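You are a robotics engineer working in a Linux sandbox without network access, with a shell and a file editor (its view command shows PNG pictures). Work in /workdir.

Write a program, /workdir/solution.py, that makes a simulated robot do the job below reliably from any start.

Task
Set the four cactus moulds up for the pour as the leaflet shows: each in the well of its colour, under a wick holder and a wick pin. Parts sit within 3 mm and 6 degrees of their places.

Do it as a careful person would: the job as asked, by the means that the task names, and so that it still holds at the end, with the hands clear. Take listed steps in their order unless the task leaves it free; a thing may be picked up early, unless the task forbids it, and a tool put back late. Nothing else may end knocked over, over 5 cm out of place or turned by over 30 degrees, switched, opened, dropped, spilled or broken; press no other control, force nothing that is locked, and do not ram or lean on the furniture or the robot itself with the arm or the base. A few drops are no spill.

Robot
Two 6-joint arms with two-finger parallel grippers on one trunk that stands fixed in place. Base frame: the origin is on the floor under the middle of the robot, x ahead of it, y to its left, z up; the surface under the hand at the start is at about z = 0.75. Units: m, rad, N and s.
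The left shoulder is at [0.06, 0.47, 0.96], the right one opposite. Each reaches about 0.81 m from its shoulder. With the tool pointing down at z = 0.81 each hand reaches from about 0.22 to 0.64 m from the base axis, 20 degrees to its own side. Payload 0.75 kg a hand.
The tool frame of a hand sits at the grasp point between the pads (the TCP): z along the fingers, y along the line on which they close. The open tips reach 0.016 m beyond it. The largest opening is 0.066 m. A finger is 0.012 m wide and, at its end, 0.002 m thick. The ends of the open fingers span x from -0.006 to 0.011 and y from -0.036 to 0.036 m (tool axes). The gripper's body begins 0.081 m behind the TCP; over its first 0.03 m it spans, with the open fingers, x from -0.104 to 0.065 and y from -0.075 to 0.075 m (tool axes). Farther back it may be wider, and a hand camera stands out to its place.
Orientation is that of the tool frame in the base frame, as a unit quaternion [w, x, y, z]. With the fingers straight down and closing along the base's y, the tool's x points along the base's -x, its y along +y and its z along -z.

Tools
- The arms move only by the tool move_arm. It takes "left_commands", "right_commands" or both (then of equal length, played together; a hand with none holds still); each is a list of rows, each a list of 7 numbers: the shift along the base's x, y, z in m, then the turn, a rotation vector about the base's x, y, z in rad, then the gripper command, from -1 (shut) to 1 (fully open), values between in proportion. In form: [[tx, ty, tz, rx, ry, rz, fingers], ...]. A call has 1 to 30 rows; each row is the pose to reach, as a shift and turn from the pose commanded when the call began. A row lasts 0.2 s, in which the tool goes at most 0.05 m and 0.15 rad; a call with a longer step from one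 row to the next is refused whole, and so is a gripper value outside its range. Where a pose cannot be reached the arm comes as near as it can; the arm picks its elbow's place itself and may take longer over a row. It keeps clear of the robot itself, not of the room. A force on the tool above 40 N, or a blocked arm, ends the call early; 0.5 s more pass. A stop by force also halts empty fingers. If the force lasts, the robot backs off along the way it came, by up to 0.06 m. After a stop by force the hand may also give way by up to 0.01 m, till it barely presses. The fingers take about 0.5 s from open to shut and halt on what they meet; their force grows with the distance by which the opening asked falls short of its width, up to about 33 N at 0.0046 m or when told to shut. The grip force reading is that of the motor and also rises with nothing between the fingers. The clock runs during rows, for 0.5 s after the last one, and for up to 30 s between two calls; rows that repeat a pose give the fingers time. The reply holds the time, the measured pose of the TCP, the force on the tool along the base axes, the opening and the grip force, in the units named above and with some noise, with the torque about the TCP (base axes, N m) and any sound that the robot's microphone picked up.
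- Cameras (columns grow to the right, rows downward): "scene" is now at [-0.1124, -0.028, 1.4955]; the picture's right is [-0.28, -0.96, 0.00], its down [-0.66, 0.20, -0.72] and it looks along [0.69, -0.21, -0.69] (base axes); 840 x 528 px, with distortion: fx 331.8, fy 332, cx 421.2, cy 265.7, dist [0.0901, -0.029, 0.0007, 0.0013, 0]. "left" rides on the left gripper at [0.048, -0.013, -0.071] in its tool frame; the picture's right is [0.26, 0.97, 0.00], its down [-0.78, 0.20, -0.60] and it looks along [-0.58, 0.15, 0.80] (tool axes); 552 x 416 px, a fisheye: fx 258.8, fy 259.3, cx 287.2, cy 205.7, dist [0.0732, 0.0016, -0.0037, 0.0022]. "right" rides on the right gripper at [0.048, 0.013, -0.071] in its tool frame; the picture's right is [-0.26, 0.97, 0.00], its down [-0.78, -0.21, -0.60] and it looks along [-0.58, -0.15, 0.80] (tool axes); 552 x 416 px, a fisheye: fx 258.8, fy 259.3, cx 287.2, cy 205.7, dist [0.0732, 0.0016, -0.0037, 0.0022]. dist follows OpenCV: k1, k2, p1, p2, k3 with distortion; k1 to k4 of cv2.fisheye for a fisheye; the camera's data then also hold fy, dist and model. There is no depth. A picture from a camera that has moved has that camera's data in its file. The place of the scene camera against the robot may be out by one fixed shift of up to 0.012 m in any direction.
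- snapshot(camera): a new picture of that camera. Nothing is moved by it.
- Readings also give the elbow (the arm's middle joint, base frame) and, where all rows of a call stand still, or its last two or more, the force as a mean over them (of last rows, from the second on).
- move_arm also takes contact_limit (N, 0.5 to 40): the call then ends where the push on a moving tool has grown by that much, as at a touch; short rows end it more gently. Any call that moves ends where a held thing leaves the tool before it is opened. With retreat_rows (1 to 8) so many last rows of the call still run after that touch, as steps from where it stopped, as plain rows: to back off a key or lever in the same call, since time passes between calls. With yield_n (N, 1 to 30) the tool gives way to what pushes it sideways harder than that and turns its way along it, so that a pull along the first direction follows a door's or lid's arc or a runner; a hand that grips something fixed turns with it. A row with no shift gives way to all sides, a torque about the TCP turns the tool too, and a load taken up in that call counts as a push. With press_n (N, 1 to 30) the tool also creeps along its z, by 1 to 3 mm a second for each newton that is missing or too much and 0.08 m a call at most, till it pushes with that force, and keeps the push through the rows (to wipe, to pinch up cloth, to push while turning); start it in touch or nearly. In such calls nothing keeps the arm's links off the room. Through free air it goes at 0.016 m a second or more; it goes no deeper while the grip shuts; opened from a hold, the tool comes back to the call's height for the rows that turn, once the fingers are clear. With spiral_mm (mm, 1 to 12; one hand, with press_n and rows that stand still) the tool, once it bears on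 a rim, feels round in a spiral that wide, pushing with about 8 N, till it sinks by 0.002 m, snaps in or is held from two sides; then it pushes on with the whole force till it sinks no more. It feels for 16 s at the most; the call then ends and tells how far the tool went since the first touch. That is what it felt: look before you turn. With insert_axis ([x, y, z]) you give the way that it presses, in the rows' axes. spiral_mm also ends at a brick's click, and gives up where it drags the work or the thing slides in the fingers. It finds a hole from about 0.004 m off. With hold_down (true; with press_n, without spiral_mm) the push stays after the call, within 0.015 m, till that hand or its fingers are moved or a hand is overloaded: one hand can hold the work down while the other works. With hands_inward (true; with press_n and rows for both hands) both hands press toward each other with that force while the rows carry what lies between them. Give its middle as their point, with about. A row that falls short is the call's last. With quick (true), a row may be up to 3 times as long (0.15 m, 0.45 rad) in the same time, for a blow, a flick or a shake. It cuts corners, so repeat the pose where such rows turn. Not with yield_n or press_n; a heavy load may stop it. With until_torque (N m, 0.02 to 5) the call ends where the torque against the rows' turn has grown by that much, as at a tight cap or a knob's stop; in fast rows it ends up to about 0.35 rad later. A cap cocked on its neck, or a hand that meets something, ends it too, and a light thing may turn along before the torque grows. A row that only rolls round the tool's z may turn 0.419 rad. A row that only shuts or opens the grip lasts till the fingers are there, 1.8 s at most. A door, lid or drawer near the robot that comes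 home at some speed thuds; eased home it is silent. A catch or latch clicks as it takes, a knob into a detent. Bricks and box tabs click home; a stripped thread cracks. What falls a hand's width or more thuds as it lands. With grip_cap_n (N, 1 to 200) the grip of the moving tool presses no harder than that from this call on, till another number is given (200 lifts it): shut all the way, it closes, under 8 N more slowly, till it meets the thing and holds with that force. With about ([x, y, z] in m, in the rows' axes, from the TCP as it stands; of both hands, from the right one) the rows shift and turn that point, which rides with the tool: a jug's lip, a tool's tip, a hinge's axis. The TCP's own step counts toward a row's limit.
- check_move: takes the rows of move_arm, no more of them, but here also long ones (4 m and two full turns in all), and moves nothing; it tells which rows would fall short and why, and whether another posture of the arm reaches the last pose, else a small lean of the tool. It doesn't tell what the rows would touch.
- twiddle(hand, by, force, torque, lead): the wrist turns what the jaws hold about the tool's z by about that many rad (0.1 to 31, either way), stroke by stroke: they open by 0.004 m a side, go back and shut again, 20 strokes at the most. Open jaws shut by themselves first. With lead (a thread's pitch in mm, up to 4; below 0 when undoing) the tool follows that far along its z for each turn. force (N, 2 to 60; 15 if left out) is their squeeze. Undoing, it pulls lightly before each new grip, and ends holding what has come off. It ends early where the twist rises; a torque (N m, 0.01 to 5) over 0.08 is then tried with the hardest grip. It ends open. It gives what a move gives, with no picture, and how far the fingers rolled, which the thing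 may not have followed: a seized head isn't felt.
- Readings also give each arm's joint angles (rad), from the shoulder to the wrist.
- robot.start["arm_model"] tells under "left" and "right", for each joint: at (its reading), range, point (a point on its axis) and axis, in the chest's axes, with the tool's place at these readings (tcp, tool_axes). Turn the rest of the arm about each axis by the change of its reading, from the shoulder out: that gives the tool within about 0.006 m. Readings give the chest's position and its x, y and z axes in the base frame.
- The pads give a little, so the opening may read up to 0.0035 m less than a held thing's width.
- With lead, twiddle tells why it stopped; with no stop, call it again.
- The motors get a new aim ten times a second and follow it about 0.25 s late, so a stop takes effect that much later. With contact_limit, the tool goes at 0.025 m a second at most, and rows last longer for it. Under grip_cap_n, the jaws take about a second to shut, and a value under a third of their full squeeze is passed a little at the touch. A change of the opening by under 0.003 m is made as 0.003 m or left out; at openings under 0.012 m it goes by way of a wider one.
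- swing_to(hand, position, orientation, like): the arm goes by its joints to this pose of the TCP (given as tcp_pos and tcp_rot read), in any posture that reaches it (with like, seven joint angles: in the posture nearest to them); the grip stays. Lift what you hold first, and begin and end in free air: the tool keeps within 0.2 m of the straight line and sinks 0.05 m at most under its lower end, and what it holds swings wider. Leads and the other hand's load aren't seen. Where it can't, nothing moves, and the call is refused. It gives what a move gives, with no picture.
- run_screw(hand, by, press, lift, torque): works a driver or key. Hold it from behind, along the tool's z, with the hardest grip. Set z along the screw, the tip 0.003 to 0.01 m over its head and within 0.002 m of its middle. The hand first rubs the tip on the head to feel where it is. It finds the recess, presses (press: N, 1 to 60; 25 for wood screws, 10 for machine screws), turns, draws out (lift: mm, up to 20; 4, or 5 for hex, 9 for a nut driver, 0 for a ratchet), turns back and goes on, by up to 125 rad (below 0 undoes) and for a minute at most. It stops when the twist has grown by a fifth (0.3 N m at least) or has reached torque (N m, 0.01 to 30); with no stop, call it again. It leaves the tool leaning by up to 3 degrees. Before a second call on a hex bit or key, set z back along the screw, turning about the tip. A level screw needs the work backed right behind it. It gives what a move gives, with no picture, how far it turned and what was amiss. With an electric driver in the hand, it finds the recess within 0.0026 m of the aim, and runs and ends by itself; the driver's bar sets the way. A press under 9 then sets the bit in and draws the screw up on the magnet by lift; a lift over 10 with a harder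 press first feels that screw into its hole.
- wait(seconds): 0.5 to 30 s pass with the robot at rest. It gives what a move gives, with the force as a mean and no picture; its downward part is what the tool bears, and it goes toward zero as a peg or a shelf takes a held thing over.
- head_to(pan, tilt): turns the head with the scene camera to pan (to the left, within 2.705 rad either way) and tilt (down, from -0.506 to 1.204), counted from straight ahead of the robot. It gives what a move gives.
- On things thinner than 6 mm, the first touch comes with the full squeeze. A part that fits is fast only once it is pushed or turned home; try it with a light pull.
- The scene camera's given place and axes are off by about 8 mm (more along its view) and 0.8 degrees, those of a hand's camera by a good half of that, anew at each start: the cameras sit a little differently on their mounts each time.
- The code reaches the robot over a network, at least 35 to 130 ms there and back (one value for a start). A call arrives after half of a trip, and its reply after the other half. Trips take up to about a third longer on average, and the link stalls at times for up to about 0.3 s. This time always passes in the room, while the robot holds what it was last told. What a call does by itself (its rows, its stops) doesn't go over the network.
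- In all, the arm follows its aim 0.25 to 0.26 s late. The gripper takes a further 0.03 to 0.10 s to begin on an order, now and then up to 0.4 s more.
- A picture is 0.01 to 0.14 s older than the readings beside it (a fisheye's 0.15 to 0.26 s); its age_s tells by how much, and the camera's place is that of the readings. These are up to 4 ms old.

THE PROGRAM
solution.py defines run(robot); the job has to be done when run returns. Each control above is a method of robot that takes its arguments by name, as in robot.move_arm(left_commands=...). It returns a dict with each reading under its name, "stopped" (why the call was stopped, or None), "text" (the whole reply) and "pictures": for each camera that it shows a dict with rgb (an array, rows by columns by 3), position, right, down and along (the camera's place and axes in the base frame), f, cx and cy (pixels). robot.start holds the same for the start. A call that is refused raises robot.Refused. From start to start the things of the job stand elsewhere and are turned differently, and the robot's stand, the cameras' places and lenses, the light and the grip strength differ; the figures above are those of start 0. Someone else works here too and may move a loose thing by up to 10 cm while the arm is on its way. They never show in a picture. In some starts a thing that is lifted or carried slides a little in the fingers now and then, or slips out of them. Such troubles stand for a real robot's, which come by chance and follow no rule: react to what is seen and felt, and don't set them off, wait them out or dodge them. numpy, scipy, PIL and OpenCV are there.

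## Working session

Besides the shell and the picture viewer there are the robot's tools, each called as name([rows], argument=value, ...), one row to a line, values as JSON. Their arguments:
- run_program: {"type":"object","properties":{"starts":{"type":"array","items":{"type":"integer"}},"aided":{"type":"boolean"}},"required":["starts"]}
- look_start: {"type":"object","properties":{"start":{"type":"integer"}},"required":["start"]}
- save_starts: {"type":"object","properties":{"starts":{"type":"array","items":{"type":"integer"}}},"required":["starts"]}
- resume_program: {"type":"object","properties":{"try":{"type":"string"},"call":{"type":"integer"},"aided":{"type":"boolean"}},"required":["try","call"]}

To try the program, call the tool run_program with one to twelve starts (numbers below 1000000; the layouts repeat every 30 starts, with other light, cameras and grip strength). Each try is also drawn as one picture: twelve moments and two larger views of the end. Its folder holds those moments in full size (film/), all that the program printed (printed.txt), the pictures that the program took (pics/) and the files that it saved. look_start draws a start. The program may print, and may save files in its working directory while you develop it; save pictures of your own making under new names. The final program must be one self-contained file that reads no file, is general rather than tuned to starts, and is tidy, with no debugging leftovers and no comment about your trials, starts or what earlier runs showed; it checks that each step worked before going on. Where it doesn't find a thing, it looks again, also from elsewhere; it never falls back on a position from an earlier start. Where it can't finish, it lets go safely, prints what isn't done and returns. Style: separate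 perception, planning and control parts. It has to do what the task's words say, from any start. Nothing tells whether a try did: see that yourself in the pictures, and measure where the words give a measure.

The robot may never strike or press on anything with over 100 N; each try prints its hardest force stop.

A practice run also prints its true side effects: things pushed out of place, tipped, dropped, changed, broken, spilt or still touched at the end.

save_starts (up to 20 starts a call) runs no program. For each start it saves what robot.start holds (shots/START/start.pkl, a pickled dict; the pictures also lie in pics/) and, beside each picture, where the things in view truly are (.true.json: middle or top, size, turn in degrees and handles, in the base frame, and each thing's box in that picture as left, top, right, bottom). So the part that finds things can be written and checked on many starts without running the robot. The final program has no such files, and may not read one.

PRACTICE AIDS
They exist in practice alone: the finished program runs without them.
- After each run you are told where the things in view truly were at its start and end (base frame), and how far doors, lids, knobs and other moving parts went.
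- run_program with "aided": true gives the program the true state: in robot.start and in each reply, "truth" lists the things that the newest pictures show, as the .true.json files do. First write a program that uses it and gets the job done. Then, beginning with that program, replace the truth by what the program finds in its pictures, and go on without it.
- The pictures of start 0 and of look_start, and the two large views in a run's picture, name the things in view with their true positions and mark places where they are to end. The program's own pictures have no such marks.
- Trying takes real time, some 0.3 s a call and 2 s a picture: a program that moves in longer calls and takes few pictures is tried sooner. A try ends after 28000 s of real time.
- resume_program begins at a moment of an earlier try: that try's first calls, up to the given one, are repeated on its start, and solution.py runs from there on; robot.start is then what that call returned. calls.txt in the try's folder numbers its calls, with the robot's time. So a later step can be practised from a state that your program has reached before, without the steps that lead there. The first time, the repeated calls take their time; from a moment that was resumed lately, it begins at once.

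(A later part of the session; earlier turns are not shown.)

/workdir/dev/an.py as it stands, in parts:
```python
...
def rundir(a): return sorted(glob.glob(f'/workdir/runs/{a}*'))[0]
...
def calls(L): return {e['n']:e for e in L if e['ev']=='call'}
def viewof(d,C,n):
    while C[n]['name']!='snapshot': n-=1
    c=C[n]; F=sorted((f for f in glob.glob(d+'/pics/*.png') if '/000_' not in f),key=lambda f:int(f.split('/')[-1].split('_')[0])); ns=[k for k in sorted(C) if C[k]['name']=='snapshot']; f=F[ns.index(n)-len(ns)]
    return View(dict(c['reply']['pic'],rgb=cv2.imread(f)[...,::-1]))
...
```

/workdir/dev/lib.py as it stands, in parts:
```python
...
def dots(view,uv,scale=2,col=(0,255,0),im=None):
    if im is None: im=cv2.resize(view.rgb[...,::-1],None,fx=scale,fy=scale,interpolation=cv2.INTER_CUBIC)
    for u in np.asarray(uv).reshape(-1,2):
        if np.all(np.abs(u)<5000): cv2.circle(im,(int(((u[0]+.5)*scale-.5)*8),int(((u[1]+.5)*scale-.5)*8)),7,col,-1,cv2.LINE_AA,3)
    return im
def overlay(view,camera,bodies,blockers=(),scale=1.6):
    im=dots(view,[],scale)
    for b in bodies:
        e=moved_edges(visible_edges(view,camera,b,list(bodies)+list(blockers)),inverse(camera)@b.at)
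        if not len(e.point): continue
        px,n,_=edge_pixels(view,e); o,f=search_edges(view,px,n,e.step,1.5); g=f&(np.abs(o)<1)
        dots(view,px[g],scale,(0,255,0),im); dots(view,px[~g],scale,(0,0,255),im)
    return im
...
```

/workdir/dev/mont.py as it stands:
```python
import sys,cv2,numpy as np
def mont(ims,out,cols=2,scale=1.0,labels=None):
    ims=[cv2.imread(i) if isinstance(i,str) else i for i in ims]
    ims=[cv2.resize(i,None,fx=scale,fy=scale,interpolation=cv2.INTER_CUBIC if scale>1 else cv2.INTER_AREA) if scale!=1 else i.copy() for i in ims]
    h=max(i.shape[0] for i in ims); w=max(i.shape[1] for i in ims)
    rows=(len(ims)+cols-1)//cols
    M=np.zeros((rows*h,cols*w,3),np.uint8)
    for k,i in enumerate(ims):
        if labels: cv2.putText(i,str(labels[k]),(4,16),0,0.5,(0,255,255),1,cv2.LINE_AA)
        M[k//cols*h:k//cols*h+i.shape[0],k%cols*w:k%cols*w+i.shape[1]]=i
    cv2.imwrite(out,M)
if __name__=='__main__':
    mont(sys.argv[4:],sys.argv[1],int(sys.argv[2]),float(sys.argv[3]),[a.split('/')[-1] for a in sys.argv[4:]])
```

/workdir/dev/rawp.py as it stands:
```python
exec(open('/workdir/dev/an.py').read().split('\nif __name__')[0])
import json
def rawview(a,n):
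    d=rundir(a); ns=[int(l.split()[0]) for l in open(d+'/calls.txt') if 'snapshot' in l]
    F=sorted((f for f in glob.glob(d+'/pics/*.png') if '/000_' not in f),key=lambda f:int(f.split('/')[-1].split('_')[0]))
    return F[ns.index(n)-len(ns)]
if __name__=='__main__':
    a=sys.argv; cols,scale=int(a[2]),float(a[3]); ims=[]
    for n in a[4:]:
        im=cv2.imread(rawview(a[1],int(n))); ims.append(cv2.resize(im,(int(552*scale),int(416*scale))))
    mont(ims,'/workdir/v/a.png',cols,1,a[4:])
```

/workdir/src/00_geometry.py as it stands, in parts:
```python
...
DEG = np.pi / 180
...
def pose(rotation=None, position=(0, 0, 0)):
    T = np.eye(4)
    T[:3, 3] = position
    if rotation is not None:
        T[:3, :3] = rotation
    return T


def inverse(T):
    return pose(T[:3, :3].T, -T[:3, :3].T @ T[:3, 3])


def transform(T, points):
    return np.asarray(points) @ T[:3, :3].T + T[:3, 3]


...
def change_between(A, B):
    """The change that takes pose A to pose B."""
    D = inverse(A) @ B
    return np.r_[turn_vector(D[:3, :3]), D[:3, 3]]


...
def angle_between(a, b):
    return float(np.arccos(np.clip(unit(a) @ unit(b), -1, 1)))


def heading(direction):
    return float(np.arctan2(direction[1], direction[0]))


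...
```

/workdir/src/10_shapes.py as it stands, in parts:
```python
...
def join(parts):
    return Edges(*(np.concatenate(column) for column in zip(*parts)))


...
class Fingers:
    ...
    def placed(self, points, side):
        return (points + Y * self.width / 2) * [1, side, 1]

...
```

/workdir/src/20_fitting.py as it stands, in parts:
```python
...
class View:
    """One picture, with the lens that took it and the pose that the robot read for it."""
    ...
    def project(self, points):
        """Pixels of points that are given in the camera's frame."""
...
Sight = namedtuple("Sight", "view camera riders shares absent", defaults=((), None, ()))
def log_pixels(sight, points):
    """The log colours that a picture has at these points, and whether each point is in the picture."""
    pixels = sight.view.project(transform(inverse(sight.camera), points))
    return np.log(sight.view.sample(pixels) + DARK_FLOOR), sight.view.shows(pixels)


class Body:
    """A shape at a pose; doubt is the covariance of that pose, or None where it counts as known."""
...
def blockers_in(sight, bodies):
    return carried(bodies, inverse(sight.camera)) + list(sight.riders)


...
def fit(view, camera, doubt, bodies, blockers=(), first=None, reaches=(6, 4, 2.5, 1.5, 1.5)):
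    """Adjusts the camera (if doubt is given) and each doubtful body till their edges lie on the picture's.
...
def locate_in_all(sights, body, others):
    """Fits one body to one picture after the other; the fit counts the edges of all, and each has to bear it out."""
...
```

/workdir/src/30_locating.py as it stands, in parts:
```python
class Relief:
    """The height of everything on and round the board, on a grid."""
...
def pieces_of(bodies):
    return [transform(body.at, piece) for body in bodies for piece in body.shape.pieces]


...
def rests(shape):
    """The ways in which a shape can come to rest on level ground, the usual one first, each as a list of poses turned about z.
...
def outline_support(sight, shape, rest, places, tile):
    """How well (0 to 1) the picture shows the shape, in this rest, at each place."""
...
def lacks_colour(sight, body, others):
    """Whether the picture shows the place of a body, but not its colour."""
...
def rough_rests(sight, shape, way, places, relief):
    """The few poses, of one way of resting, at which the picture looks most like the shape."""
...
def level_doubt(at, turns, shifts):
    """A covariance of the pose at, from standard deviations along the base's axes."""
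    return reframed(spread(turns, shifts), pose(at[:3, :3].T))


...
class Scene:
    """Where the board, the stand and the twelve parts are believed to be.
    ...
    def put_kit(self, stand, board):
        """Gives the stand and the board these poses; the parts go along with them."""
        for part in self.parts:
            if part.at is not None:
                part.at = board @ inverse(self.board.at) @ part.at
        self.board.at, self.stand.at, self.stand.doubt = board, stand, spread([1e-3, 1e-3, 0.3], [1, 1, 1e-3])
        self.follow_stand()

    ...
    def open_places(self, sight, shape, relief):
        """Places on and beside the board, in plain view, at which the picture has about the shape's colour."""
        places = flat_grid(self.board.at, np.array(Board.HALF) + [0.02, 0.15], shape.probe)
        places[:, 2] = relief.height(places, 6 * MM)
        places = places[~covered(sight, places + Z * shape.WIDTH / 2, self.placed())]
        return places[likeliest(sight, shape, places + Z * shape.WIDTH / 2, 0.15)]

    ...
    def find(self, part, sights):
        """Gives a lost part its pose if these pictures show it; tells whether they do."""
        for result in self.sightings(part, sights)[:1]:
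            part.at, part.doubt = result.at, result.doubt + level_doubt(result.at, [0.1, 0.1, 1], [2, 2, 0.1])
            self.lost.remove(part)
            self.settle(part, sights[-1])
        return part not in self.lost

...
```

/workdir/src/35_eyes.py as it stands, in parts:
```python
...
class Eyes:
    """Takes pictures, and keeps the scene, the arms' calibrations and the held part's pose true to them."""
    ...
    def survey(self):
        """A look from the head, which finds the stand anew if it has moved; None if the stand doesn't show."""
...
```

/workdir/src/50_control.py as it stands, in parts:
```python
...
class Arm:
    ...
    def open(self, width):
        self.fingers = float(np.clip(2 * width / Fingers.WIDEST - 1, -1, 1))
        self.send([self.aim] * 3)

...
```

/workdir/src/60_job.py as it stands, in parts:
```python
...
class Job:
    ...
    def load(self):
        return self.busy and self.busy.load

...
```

```bash
cd /workdir; export OMP_NUM_THREADS=1; python3 dev/drops.py 023_start134 | grep -v " place \| pick .* tilt 0" ; echo; python3 dev/drops.py 023_start142 | grep -v " place "
```

```text
6 # calibrate
17 MISHAP a part isn't where it was
24   hints H2 right
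27   hints H2 scene [1.6 119.5 53]
34   find H2 - | 
37   hints H2 right
40   hints H2 right
43   hints H2 right
48   hints H2 left [-49.8 104.9 62] [-42.9 124 51]
57   find H2 - 
60   hints H2 right
63   hints H2 right
66   hints H2 right [-2.5 -208 21.9] [-2.5 -208 22.9] [-3.5 -208 22.9]
75   find H2 [-0.1 -289.9 14.8]t8 z-87 x0 
91 MISHAP a part isn't where it was
112   hints H1 right [0.5 -210.1 13.9] [0.5 -210.1 13.9] [0.4 -331.1 13.8]
121   find H1 [-0.4 -210.0 14.4]t0 z-25 x0 
134 # set_down
249 # set_down
409 MISHAP a part isn't where it was
416   hints H3 right [0.6 -331 13.4] [0.6 -331 14.4]
424   find H3 [0.1 -330.7 13.9]t0 z-28 x0 
455 pick H2 right tilt 4 lean 8
638 # inspect
638 # set_down

6 # calibrate
10 pick Mpu left tilt 0 lean 7
21 # set_down
35 pick Mpu right tilt 0 lean 7
65 pick Mye left tilt 0 lean 26
103 pick Mbl left tilt 0 lean 16
131 pick Mpi left tilt 0 lean 7
178 pick H0 right tilt 0 lean 7
189 # set_down
203 pick H0 left tilt 0 lean 0
207 MISHAP a part isn't where it was
214   hints H0 left [-86.5 46.2 2] [-86.5 47.2 2] [-86.5 46.2 2]
223   find H0 [-86.7 47.0 2.5]t0 z-40 x79 | H[-86.0 47.0 2.0]t0 y-10
223 pick H0 left tilt 0 lean 0
260 pick H3 right tilt 0 lean 22
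327 pick H1 right tilt 0 lean 8
359 pick H2 right tilt 0 lean 8
397 pick P0 right tilt 0 lean 34
428 pick P1 right tilt 0 lean 15
452 pick P2 right tilt 0 lean 8
476 pick P3 right tilt 0 lean 0
512 # inspect
512 # set_down
```

```bash
cd /workdir; export OMP_NUM_THREADS=1; python3 dev/an.py show 023_start134 0 36; python3 dev/an.py show 023_start134 80 92;  python3 dev/an.py show 023_start134 400 410; python3 dev/an.py pics 023_start134 2 1.4 17 91 409 75
```

```text
1 swing_to None
2 swing_to None
3 head_to None
3 # survey True
4 # calibrate 
5  mv r   F [127.3 209.3 -106.5] err [-0.4 -0.6 -0.3] 0.1° w 66.1 F [-3.0 -1.3 0.2]
6 mount True [47.5 13.5 -71.0]
6 look [-8.6 -2.4 0.8] 5.0° board:82 stand:80 H1:31 H3:31 
6 # calibrate 
7  mv r   F [-119.1 -207.3 110.0] err [0.3 0.6 -0.3] 0.3° w 66.1 F [0.5 0.4 -1.1]
8 swing_to None
9  mv l   F [137.0 -458.6 -107.3] err [-0.6 0.1 1.7] 0.1° w 66.1 F [-3.6 4.7 -0.1]
10 mount True [52.8 -16.4 -77.7]
10 look [-5.1 -2.3 0.5] 1.7° board:90 stand:82 H2:18 
===== ('Mould', 'purple')
11  mv l   F [-132.2 461.7 108.5] err [0.5 0.1 -2.0] 0.3° w 66.1 F [1.1 0.3 -1.2]
12 swing_to None
--- pick Mpu right [408.5 91.8 759.0] lean 26
14  mv r   F [118.4 617.7 -183.2] err [0.6 0.4 2.9] 0.2° w 66.1 F [-3.3 -5.3 0.3]
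15  mv r   F [-0.6 -0.4 -5.1] err [-0.7 -0.8 -4.4] 0.6° w 66.1 F [-1.7 -2.6 0.4]
17 look [-3.0 0.9 0.3] 0.7° board:100 stand:85 H2:17 
17 MISHAP a part isn't where it was
17 # recover 
18  mv r g   [0.0 0.0 30.0] err [-0.9 0.7 1.8] 0.3° w 66.1 F [1.1 3.8 -1.4]
19 swing_to None
21 look [0.5 -0.3 0.1] 0.1° board:97 stand:86 
===== ('Mould', 'purple')
21 # search 
22  mv r   F [69.0 -153.1 70.3] err [-0.6 -1.4 2.2] 0.2° w 66.1 F [1.4 1.0 -1.0]
24 look [-0.5 -0.7 -0.3] 0.2° board:83 stand:92 
25  mv r   F [-171.3 -456.9 87.4] err [0.6 0.7 -2.3] 0.3° w 66.1 F [-0.2 -0.3 -1.6]
26 swing_to None
26 # survey True
27 # examine 
29  mv r   F [209.3 491.9 -133.4] err [0.2 -0.1 2.1] 0.3° w 66.1 F [-3.7 -4.1 0.1]
31 look [0.0 -0.7 -0.5] 0.1° board:93 stand:92 
32  mv r   F [-28.4 15.4 -6.1] err [-0.0 0.5 0.4] 0.1° w 66.1 F [-1.7 -2.4 -0.4]
34 look [0.1 -0.1 -0.4] 0.3° board:100 stand:91 H1:56 
34 find H2 False False
35  mv r   F [4.3 -28.8 -0.7] err [0.7 1.7 2.7] 0.6° w 66.1 F [4.9 4.7 -0.6]
37 look [0.6 -0.2 -0.1] 0.2° board:95 stand:92 
81 look [-0.3 0.1 0.3] 0.1° stand:80 
82  mv r g F [1.6 0.2 -15.5] err [-1.1 -0.6 -0.6] 0.2° w 66.1 F [-0.8 -2.0 1.2]
83 look [-0.0 0.1 -0.1] 0.0° stand:68 Mye:56 
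84 shut w 46.4 f 9.7
85 look [-0.0 -0.2 0.1] 0.1° stand:64 Mye:57 load:81 dload [0.1 -0.4 0.1 -1.3 -0.2 1.5] E[-1.5 -1.5 1.0] t0
86  mv r g   [0.0 0.0 26.4] err [0.5 1.0 0.3] 0.2° w 46.3 F [1.8 3.4 -1.9]
87 look [0.1 -0.1 0.0] 0.1° board:100 stand:80 load:83 dload [0.0 -0.0 0.0 -0.0 -0.0 0.0] E[-0.8 -0.9 -0.0] t0
--- place [0.0 -120.0 8.0]
88  mv r   F [0.0 0.0 49.2] err [0.2 0.5 -0.8] 0.2° w 46.3 F [0.4 0.9 -2.5]
89  mv r   F [96.9 -337.4 0.8] err [0.3 0.1 -0.1] 0.2° w 46.3 F [4.1 2.6 -2.3]
90  mv r   F [-0.3 -0.1 -31.4] err [0.2 -0.2 0.1] 0.2° w 46.3 F [0.3 0.1 1.4]
91 look [-0.2 0.0 -0.8] 0.3° board:70 stand:80 H1:19 H3:30 load:80 dload [-0.0 0.0 -0.0 -0.0 0.0 -0.0] togoal [-0.4 -0.2 35.7] tilt 0.2 E[-0.4 -0.2 -0.3] t0
91 MISHAP a part isn't where it was
91 # recover 
92  mv r g   [0.0 0.0 61.0] err [0.4 -1.2 -1.3] 0.4° w 46.3 F [0.7 0.7 -2.8]
401  mv r g   [0.0 0.3 -2.2] err [0.8 0.1 -0.9] 0.2° w 13.3 F [-2.4 -1.3 0.5]
402 look [0.1 -0.1 0.2] 0.1° board:100 stand:84 Mpu:47 load:79 dload [0.0 0.1 -0.0 -0.0 0.0 0.0] togoal [0.8 0.2 1.3] tilt 0.4 E[0.9 0.2 -0.2] t1
404  mv r g F [0.0 0.0 30.0] err [0.5 0.3 0.8] 0.4° w 20.3 F [1.0 0.8 -2.7]
405 look [0.0 -0.5 0.0] 0.2° board:100 stand:89 
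405 accept H1 True [0.8 120.1 49.0] tilt 0.2
===== ('Holder', 'blue')
--- pick H0 right [505.4 -376.5 771.0] lean 15
406  mv r   F [11.2 -369.7 -15.9] err [0.3 -0.6 -0.3] 0.3° w 20.3 F [4.4 2.1 -1.1]
407  mv r   F [-0.3 0.6 -6.6] err [-0.6 -1.1 -1.1] 0.3° w 20.3 F [0.4 -0.3 1.2]
409 look [-0.1 -0.7 -0.5] 0.2° board:86 stand:95 H3:19 
409 MISHAP a part isn't where it was
409 # recover 
410  mv r g   [0.0 0.0 30.0] err [-0.4 -0.7 -0.5] 0.3° w 28.3 F [0.7 0.8 -2.4]
```

View /workdir/v/a.png

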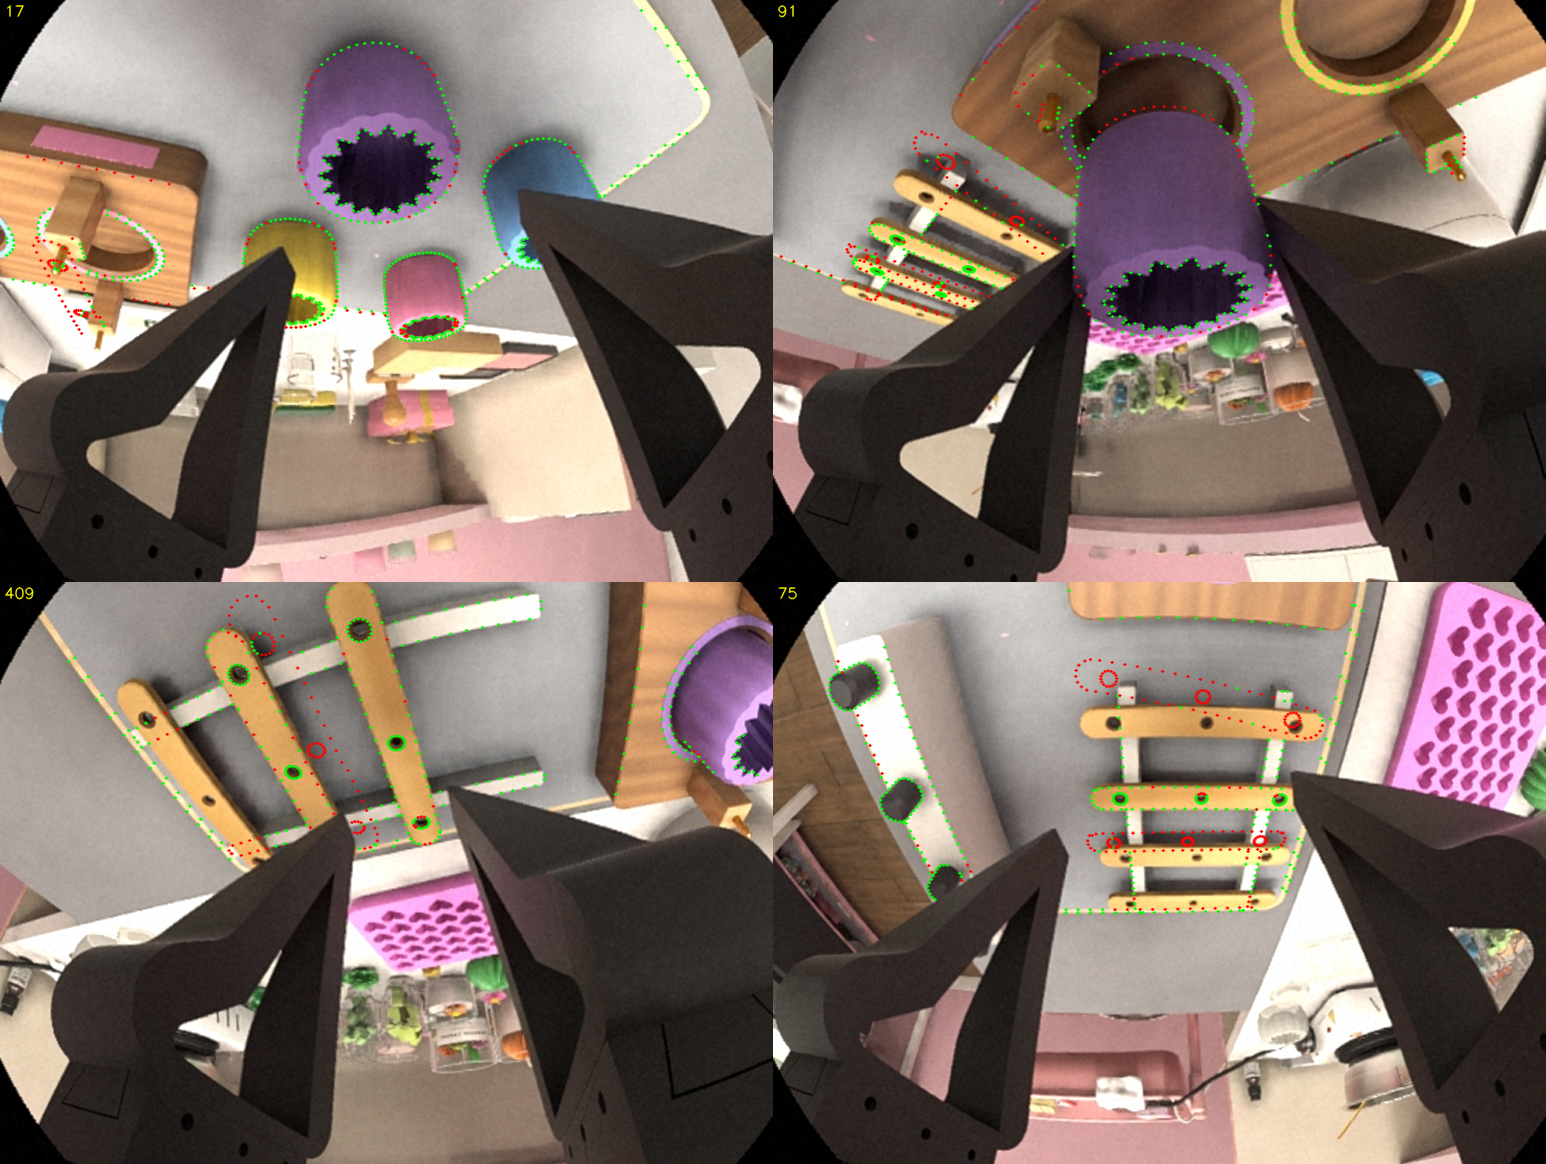

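```bash
cd /workdir; export OMP_NUM_THREADS=1; cat dev/t1.py; cat dev/lib.py; ls runs/023_start134/pics | head -4; python3 dev/t1.py 023_start134 022_start134 022_start145 2>&1 | tail -30
```

```text
exec(open('/workdir/dev/rawp.py').read().split('\nif __name__')[0])
if os.environ.get("OFF"): Board.STAND=eval(os.environ["OFF"])
for run in sys.argv[1:]:
    d=rundir(run); f=sorted(f for f in glob.glob(d+'/pics/*scene.png') if '/000_' not in f)[0]
    j=json.load(open(f[:-3]+'json'))
    if os.path.exists(d+'/log.pkl'):
        _,L=load(run); C=calls(L); n=[k for k in sorted(C) if C[k]['name']=='snapshot' and C[k]['kw']['camera']=='scene'][0]; v=viewof(d,C,n)
    else: v=View(dict(j,rgb=cv2.imread(rawview(run,4))[...,::-1]))
    sc=Scene(); ey=Eyes(None,sc); ey.picture=lambda c: v; t=time.time(); s=ey.survey()
    if s is None: print(run,"NO STAND"); continue
    for part in list(sc.lost): sc.find(part,[s])
    t=time.time()-t
    K=kit((0,0)); K=[inverse(K[0].at)@b.at for b in K[2:]]; out=[]
    for part in sc.parts:
        if part in sc.lost: out.append('LOST'); continue
        rel=inverse(sc.stand.at)@part.at; e=min(((rel-k)[:3,3] for k in K),key=np.linalg.norm)
        out.append('%.0f/%.0f'%(np.linalg.norm(e)*1e3,angle_between(rel[:3,2],Z)/DEG))
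    print(run,f1(sc.stand.at[:2,3]*1e3),' '.join(out),'t %.1f'%t,flush=True)
import glob,pickle,sys,time,json
exec(''.join(open(f).read() for f in sorted(glob.glob('/workdir/src/*.py'))))
sys.path.insert(0,'/workdir/dev')
from mont import mont
np.set_printoptions(precision=2,suppress=True,linewidth=200)
def q2R(q): return Rotation.from_quat([q[1],q[2],q[3],q[0]]).as_matrix()
def dots(view,uv,scale=2,col=(0,255,0),im=None):
    if im is None: im=cv2.resize(view.rgb[...,::-1],None,fx=scale,fy=scale,interpolation=cv2.INTER_CUBIC)
    for u in np.asarray(uv).reshape(-1,2):
        if np.all(np.abs(u)<5000): cv2.circle(im,(int(((u[0]+.5)*scale-.5)*8),int(((u[1]+.5)*scale-.5)*8)),7,col,-1,cv2.LINE_AA,3)
    return im
def overlay(view,camera,bodies,blockers=(),scale=1.6):
    im=dots(view,[],scale)
    for b in bodies:
        e=moved_edges(visible_edges(view,camera,b,list(bodies)+list(blockers)),inverse(camera)@b.at)
        if not len(e.point): continue
        px,n,_=edge_pixels(view,e); o,f=search_edges(view,px,n,e.step,1.5); g=f&(np.abs(o)<1)
        dots(view,px[g],scale,(0,255,0),im); dots(view,px[~g],scale,(0,0,255),im)
    return im
SC=np.array([57.296]*3+[1e3]*3)
def kit(S,d=True):
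    S=np.array([S[0],S[1],0.759]); B=[Body(Stand(),pose(None,S)),Body(Board(),pose(None,S+[-0.06,0,0]))]
    B+=[Body(Holder(),pose(None,S+[0,-0.21-0.04*i,0.012])) for i in range(4)]
    B+=[Body(Pin(),pose(None,S+[-0.13,-0.17-0.05*i,0.003])) for i in range(4)]
    B+=[Body(Mould(c),pose(None,S+o),spread(0.01,[2,2,.01]) if d else None) for c,o in zip(COLOURS,([-.1,.217,0],[0,.217,0],[-.1,.305,0],[0,.305,0]))]
    return B
000_left.json
000_left.png
000_right.json
000_right.png
023_start134 [504.8 -126.2] 4/0 4/0 5/0 5/0 2/0 10/6 110/0 13/0 2/0 2/0 2/0 2/0 t 11.5
022_start134 [504.4 -126.2] 4/0 4/0 4/0 4/0 10/5 10/5 109/0 LOST 3/0 3/0 3/0 3/0 t 12.1
022_start145 [522.4 -227.1] 6/0 5/0 6/0 6/0 LOST LOST LOST LOST 3/0 3/0 3/0 3/0 t 11.5
```

```bash
cd /workdir; export OMP_NUM_THREADS=1; cat > dev/t6.py <<'EOF'
# head survey overlay
exec(open('/workdir/dev/rawp.py').read().split('\nif __name__')[0])
def headview(run):
    d=rundir(run); f=sorted(f for f in glob.glob(d+'/pics/*scene.png') if '/000_' not in f)[0]
    j=json.load(open(f[:-3]+'json'))
    if os.path.exists(d+'/log.pkl'):
        _,L=load(run); C=calls(L); n=[k for k in sorted(C) if C[k]['name']=='snapshot' and C[k]['kw']['camera']=='scene'][0]; return viewof(d,C,n)
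    return View(dict(j,rgb=cv2.imread(rawview(run,4))[...,::-1]))
def surveyed(run):
    v=headview(run); sc=Scene(); ey=Eyes(None,sc); ey.picture=lambda c: v; s=ey.survey(); return sc,s
if __name__=='__main__':
  ims=[]
  for run in sys.argv[1:]:
    sc,s=surveyed(run)
    for part in list(sc.lost): sc.find(part,[s])
    c=s.view.project(transform(inverse(s.camera),transform(sc.stand.at,[-.04,-.2,0])))
    k=6; x,y=(np.array(c)*k).astype(int)
    for im in (dots(s.view,[],k),overlay(s.view,s.camera,sc.placed(),(),k)): ims.append(im[max(y-250,0):y+250,x-380:x+380])
  mont(ims,'/workdir/v/a.png',2,1,list(range(len(ims))))
EOF
python3 dev/t6.py 023_start134 022_start145
```

```text
(no output)
```

View /workdir/v/a.png

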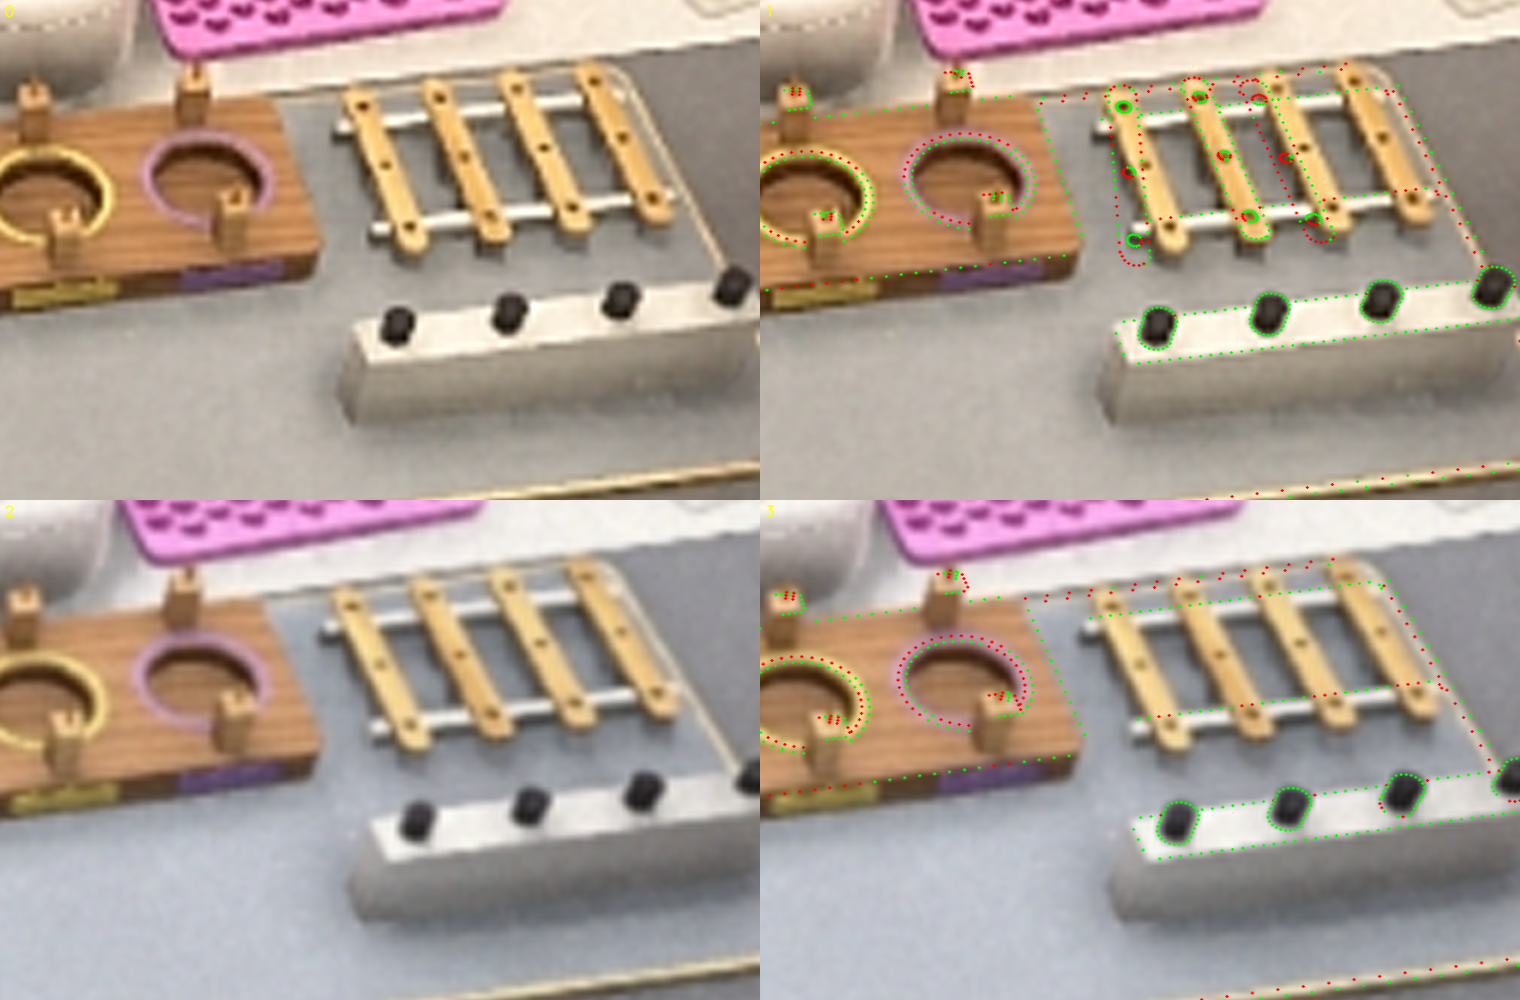

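```bash
cd /workdir; export OMP_NUM_THREADS=1; cat > /tmp/d1.py <<'EOF'
exec(open('/workdir/dev/t6.py').read().split('\nif __name__')[0])
for run in sys.argv[1:]:
    sc,s=surveyed(run); print(run,'cam shift',change_between(s.view.read,s.camera)*SC)
    for part in sc.parts[:4]: sc.find(part,[s])
    sh=sc.parts[4].shape; relief=Relief(pieces_of(sc.placed())); P=sc.open_places(s,sh,relief); inv=inverse(sc.stand.at)
    T=np.array([[0,-.21-.04*i,.012] for i in range(4)])
    print(len(P),'nearest place',[f1(np.linalg.norm(transform(inv,P)[:,:2]-t[:2],axis=1).min()*1e3) for t in T])
    print('colour',np.exp(log_pixels(s,transform(sc.stand.at,T+[.02,0,.005]))[0])-15)
    way=rests(sh)[0]
    print('support at truth',outline_support(s,sh,way[0],transform(sc.stand.at,T),.3))
    for r in rough_rests(s,sh,way,P,relief):
        f=locate_in_all([s],Body(sh,r,level_doubt(r,[3,3,8],[4,4,1])),sc.placed())
        print(f1((inv@r)[:3,3]*1e3),int(heading((inv@r)[:3,0])/DEG),'->',f1((inv@f.at)[:3,3]*1e3),int(heading((inv@f.at)[:3,0])/DEG),f.matched,f.sought,'%.1f'%f.score)
    for t in T:
        r=sc.stand.at@pose(None,t); f=locate_in_all([s],Body(sh,r,level_doubt(r,[3,3,8],[4,4,1])),sc.placed())
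        print('T',f1((inv@f.at)[:3,3]*1e3),int(heading((inv@f.at)[:3,0])/DEG),f.matched,f.sought,'%.1f'%f.score,lacks_colour(s,Body(sh,f.at),sc.placed()))
EOF
python3 /tmp/d1.py 023_start134 022_start145
```

```text
023_start134 cam shift [-0.5  -0.1   0.1   1.18  3.88 13.45]
2782 nearest place ['[0.4]', '[0.4]', '[0.5]', '[0.6]']
colour [[247.22 203.47 127.76]
 [247.06 198.77 123.8 ]
 [247.7  207.48 132.96]
 [230.48 180.28 107.07]]
support at truth [0.35 0.4  0.32 0.39]
[-0.4 -246.0 12.0] 0 -> [1.8 -249.1 12.2] 0 77.0 100.0 26.6
[-0.6 -325.9 12.0] 0 -> [-2.6 -315.2 11.5] 3 50.0 100.0 6.9
[-0.5 -286.0 12.0] 0 -> [-2.8 -276.7 11.6] 2 51.0 100.0 8.6
[-4.2 -153.9 21.9] 0 -> [-5.0 -142.2 21.7] -6 31.0 95.0 -13.1
[-0.3 -206.0 12.0] 0 -> [-1.2 -200.4 11.9] -10 63.0 100.0 20.1
[19.4 -326.0 12.0] 0 -> [15.1 -318.0 11.5] 0 48.0 100.0 4.4
T [1.7 -209.7 12.1] 0 80.0 100.0 29.5 False
T [2.0 -249.2 12.1] 0 76.0 100.0 26.0 False
T [1.6 -289.3 12.1] 0 74.0 100.0 20.6 False
T [1.3 -329.2 12.0] 0 82.0 100.0 29.4 False
022_start145 cam shift [-0.67 -0.44  0.49  4.91 -3.07  7.12]
2782 nearest place ['[0.9]', '[0.8]', '[0.7]', '[0.8]']
colour [[237.75 206.89 144.06]
 [234.57 203.55 144.66]
 [231.79 204.56 148.66]
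 [224.24 190.67 133.68]]
support at truth [0.35 0.4  0.33 0.32]
[0.2 -245.3 12.0] 0 -> [-14.7 -239.3 10.9] 6 41.0 100.0 0.7
[-0.4 -325.3 12.0] 0 -> [-2.5 -322.7 11.8] -5 42.0 100.0 0.6
[-0.1 -285.3 12.0] 0 -> [-12.2 -286.6 11.4] 12 45.0 100.0 -1.1
[0.5 -205.3 12.0] 0 -> [-8.7 -198.8 10.9] -4 42.0 100.0 0.6
[16.2 -245.4 12.0] 0 -> [14.9 -236.4 11.6] -1 45.0 100.0 1.1
[-15.8 -245.2 12.0] 0 -> [-15.4 -238.9 11.7] 3 41.0 100.0 4.0
T [1.5 -208.4 12.0] 0 70.0 100.0 16.9 False
T [2.1 -248.7 12.1] -1 64.0 100.0 12.5 False
T [1.3 -288.4 12.0] -1 67.0 100.0 13.4 False
T [0.7 -328.4 12.0] -1 69.0 100.0 14.4 False
```

```bash
cd /workdir; export OMP_NUM_THREADS=1; cat > dev/t7.py <<'EOF'
# cached head surveys; test the finding of parts in them
exec(open('/workdir/dev/t6.py').read().split('\nif __name__')[0])
RUNS='016_start27 016_start28 017_start0 017_start1 017_start10 017_start3 017_start4 017_start6 018_start35 018_start36 018_start37 018_start47 019_start101 019_start112 022_start134 022_start142 022_start145 023_start134 023_start142'.split()
def cached(run):
    f='/tmp/head_%s.pkl'%run
    if not os.path.exists(f):
        sc,s=surveyed(run); pickle.dump((sc.stand.at,sc.board.at,s.camera),open(f,'wb'))
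    a,b,c=pickle.load(open(f,'rb')); sc=Scene(); sc.put_kit(a,b); return sc,Sight(headview(run),c)
if __name__=='__main__':
  k,n=map(int,sys.argv[1:3])
  if len(sys.argv)>3: exec(open(sys.argv[3]).read())
  for run in RUNS[k::n]:
    sc,s=cached(run); t=time.time()
    for part in list(sc.lost): sc.find(part,[s])
    K=kit((0,0)); K=[inverse(K[0].at)@b.at for b in K[2:]]; out=[]
    for part in sc.parts:
        if part in sc.lost: out.append('LOST'); continue
        rel=inverse(sc.stand.at)@part.at; e=min(((rel-k)[:3,3] for k in K),key=np.linalg.norm)
        out.append('%.0f/%.0f'%(np.linalg.norm(e)*1e3,angle_between(rel[:3,2],Z)/DEG)+('y%.0f'%(np.arcsin(rel[1,0])/DEG) if isinstance(part.shape,Holder) else ''))
    print(run,' '.join(out),'t %.1f'%(time.time()-t),flush=True)
EOF
(python3 dev/t7.py 0 2 > /tmp/a0 2>&1 & python3 dev/t7.py 1 2 > /tmp/a1 2>&1; wait); cat /tmp/a0 /tmp/a1 | sort
```

```text
016_start27 2/0 2/0 2/0 2/0 2/0y0 2/0y-0 2/0y1 2/0y1 2/0 3/0 2/0 1/0 t 12.5
016_start28 1/0 2/0 2/0 2/0 3/0y0 3/0y0 3/0y-0 108/0y1 3/0 2/0 3/0 2/0 t 12.5
017_start0 1/0 2/0 1/0 2/0 4/0y0 4/0y0 4/0y0 7/5y-5 3/0 3/0 2/0 2/0 t 13.1
017_start1 2/0 2/0 2/0 2/0 3/0y-0 15/8y-3 15/0y-1 21/5y1 3/0 3/0 2/0 2/0 t 14.0
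017_start10 2/0 2/0 2/0 2/0 2/0y-0 2/0y-0 2/0y0 1/0y0 2/0 2/0 2/0 2/0 t 13.5
017_start3 2/0 2/0 2/0 2/0 2/0y-1 108/0y0 LOST LOST 2/0 2/0 3/0 2/0 t 14.3
017_start4 3/0 4/0 4/0 4/0 2/0y-0 2/0y-0 2/0y-0 7/6y-5 2/0 2/0 2/0 2/0 t 13.1
017_start6 2/0 2/0 2/0 2/0 2/0y-0 2/0y0 2/0y0 2/0y1 2/0 2/0 2/0 2/0 t 13.4
018_start35 1/0 1/0 1/0 1/0 1/0y0 0/0y-0 1/0y-0 1/0y-0 1/0 1/0 1/0 1/0 t 13.2
018_start36 2/0 2/0 2/0 2/0 4/0y0 11/5y-13 13/0y0 9/6y-10 3/0 3/0 3/0 3/0 t 13.0
018_start37 1/0 1/0 1/0 1/0 1/0y0 1/0y0 1/0y0 1/0y-1 1/0 1/0 1/0 1/0 t 12.7
018_start47 2/0 3/0 2/0 2/0 3/0y-0 21/0y-1 7/0y1 14/0y-1 2/0 2/0 2/0 2/0 t 13.0
019_start101 2/0 2/0 2/0 2/0 3/0y0 2/0y0 3/0y0 3/0y-0 2/0 3/0 2/0 3/0 t 13.7
019_start112 3/0 3/0 3/0 4/0 4/2y-0 4/0y0 5/0y0 109/0y0 2/0 4/0 3/0 3/0 t 14.5
022_start134 4/0 4/0 4/0 4/0 10/5y-11 10/5y-12 109/0y-0 LOST 3/0 3/0 3/0 3/0 t 13.8
022_start142 0/0 1/0 0/0 1/0 2/0y0 2/0y0 2/0y1 3/0y0 2/0 2/0 2/0 3/0 t 12.7
022_start145 6/0 5/0 6/0 6/0 LOST LOST LOST LOST 3/0 3/0 3/0 3/0 t 13.8
023_start134 4/0 4/0 5/0 5/0 2/0y-0 10/6y-11 110/0y-0 13/0y0 2/0 2/0 2/0 2/0 t 13.1
023_start142 1/0 1/0 1/0 1/0 1/0y1 1/0y0 1/0y0 1/0y0 1/0 1/0 1/0 2/0 t 12.5
```

```bash
cd /workdir; export OMP_NUM_THREADS=1; cat > /tmp/d1.py <<'EOF'
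exec(open('/workdir/dev/t7.py').read().split('\nif __name__')[0])
for run in sys.argv[1:]:
    sc,s=cached(run)
    sh=sc.parts[4].shape; way=rests(sh)[0]
    ys=np.arange(-8,9)
    T=np.array([[0,-.25+y*1e-3,.012] for y in ys])
    print(ys); print(outline_support(s,sh,way[0],transform(sc.stand.at,T),.3))
    ys=np.arange(-20,21,2); T=np.array([[0.02,-.25+y*1e-3,.017] for y in ys]); print(ys); print((np.exp(log_pixels(s,transform(sc.stand.at,T))[0])-15).T.astype(int))
    for dy in(-4,-3,-2,-1,0,1,2,3,4,5):
      o=[]
      for R in((4,3,2,1.5,1.5),(2,1.5,1.5,1),(1.5,1.5,1.5,1.5),(1,1,1,1)):
        r=sc.stand.at@pose(None,[0,-.25+dy*1e-3,.012]); f=fit(s.view,s.camera,None,[Body(sh,r,level_doubt(r,[3,3,8],[4,4,1]))],blockers_in(s,sc.placed()),None,R).bodies[0]
        o.append('%s %d %.0f'%(f1((inverse(sc.stand.at)@f.at)[:2,3]*1e3),f.matched,f.score))
      print(dy,*o,sep='   ')
EOF
python3 /tmp/d1.py 023_start134 022_start145
```

```text
[-8 -7 -6 -5 -4 -3 -2 -1  0  1  2  3  4  5  6  7  8]
[0.24 0.32 0.39 0.39 0.35 0.33 0.32 0.35 0.4  0.46 0.51 0.53 0.53 0.5  0.43 0.32 0.24]
[-20 -18 -16 -14 -12 -10  -8  -6  -4  -2   0   2   4   6   8  10  12  14  16  18  20]
[[115 114 114 117 122 133 154 188 218 240 247 244 235 211 177 138 114 104 101 102 105]
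 [106 105 105 107 110 117 131 158 181 197 198 193 184 165 137 108  93  88  90  94  97]
 [ 93  92  92  92  92  91  96 110 122 128 123 118 112 101  85  68  64  68  75  80  86]]
-4   [2.1 -249.4] 75 25   [2.2 -249.5] 77 26   [2.1 -249.4] 74 25   [2.1 -249.4] 76 26
-3   [2.1 -249.4] 75 25   [2.2 -249.5] 77 26   [2.1 -249.4] 76 27   [2.2 -249.4] 77 27
-2   [2.1 -249.3] 76 27   [2.2 -249.4] 77 26   [2.1 -249.4] 75 25   [2.2 -249.4] 77 26
-1   [2.0 -249.3] 75 25   [2.1 -249.3] 78 27   [2.0 -249.3] 76 27   [2.1 -249.4] 76 25
0   [2.0 -249.2] 76 26   [2.1 -249.3] 78 27   [2.0 -249.3] 76 27   [2.1 -249.3] 78 27
1   [2.0 -249.2] 75 25   [2.1 -249.2] 78 28   [2.0 -249.3] 75 25   [2.1 -249.3] 77 26
2   [1.9 -249.2] 76 27   [2.0 -249.2] 78 27   [1.9 -249.2] 77 27   [2.1 -249.2] 77 26
3   [1.9 -249.1] 76 26   [2.0 -249.1] 79 27   [2.0 -249.2] 76 25   [2.0 -249.2] 78 28
4   [0.8 -247.9] 57 8   [2.0 -249.1] 79 27   [1.9 -249.1] 77 26   [2.0 -249.2] 77 26
5   [-1.8 -243.5] 41 6   [1.9 -249.1] 79 27   [1.9 -249.1] 77 27   [2.0 -249.1] 78 27
[-8 -7 -6 -5 -4 -3 -2 -1  0  1  2  3  4  5  6  7  8]
[0.17 0.25 0.31 0.36 0.37 0.35 0.33 0.36 0.4  0.44 0.48 0.52 0.53 0.52 0.47 0.41 0.32]
[-20 -18 -16 -14 -12 -10  -8  -6  -4  -2   0   2   4   6   8  10  12  14  16  18  20]
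[[ 98  99 101 102 108 118 134 166 197 225 234 236 232 214 188 152 121 100  92  93  95]
 [ 95  98  99 101 104 111 122 150 176 199 203 202 195 178 156 125 102  87  85  90  93]
 [ 94  98  99  99  99 100 104 121 135 147 144 139 132 121 107  88  76  72  79  87  93]]
-4   [2.2 -249.0] 63 12   [-1.2 -257.3] 19 -14   [-1.4 -258.1] 22 -12   [-0.8 -254.8] 21 -17
-3   [2.2 -248.9] 63 12   [2.3 -249.0] 63 11   [2.2 -248.9] 63 12   [2.2 -249.0] 60 10
-2   [2.1 -248.9] 64 12   [2.3 -249.0] 64 12   [2.1 -248.9] 63 12   [2.3 -249.0] 65 12
-1   [2.1 -248.8] 64 12   [2.2 -248.9] 64 12   [2.1 -248.8] 63 12   [2.3 -248.9] 64 12
0   [2.1 -248.7] 64 12   [2.2 -248.8] 64 12   [2.1 -248.7] 64 12   [2.2 -248.8] 64 12
1   [2.0 -248.7] 63 12   [2.2 -248.7] 64 12   [2.0 -248.6] 63 12   [2.2 -248.7] 64 12
2   [2.0 -248.6] 64 12   [2.1 -248.6] 64 12   [2.0 -248.6] 63 12   [2.2 -248.6] 64 12
3   [1.9 -248.5] 63 12   [2.1 -248.5] 64 12   [2.0 -248.5] 63 12   [2.1 -248.4] 64 12
4   [1.9 -248.4] 64 12   [2.1 -248.3] 65 12   [1.9 -248.4] 64 12   [2.1 -248.2] 66 13
5   [1.9 -248.3] 64 12   [2.0 -248.1] 67 13   [1.9 -248.3] 64 12   [2.0 -248.1] 67 12
```

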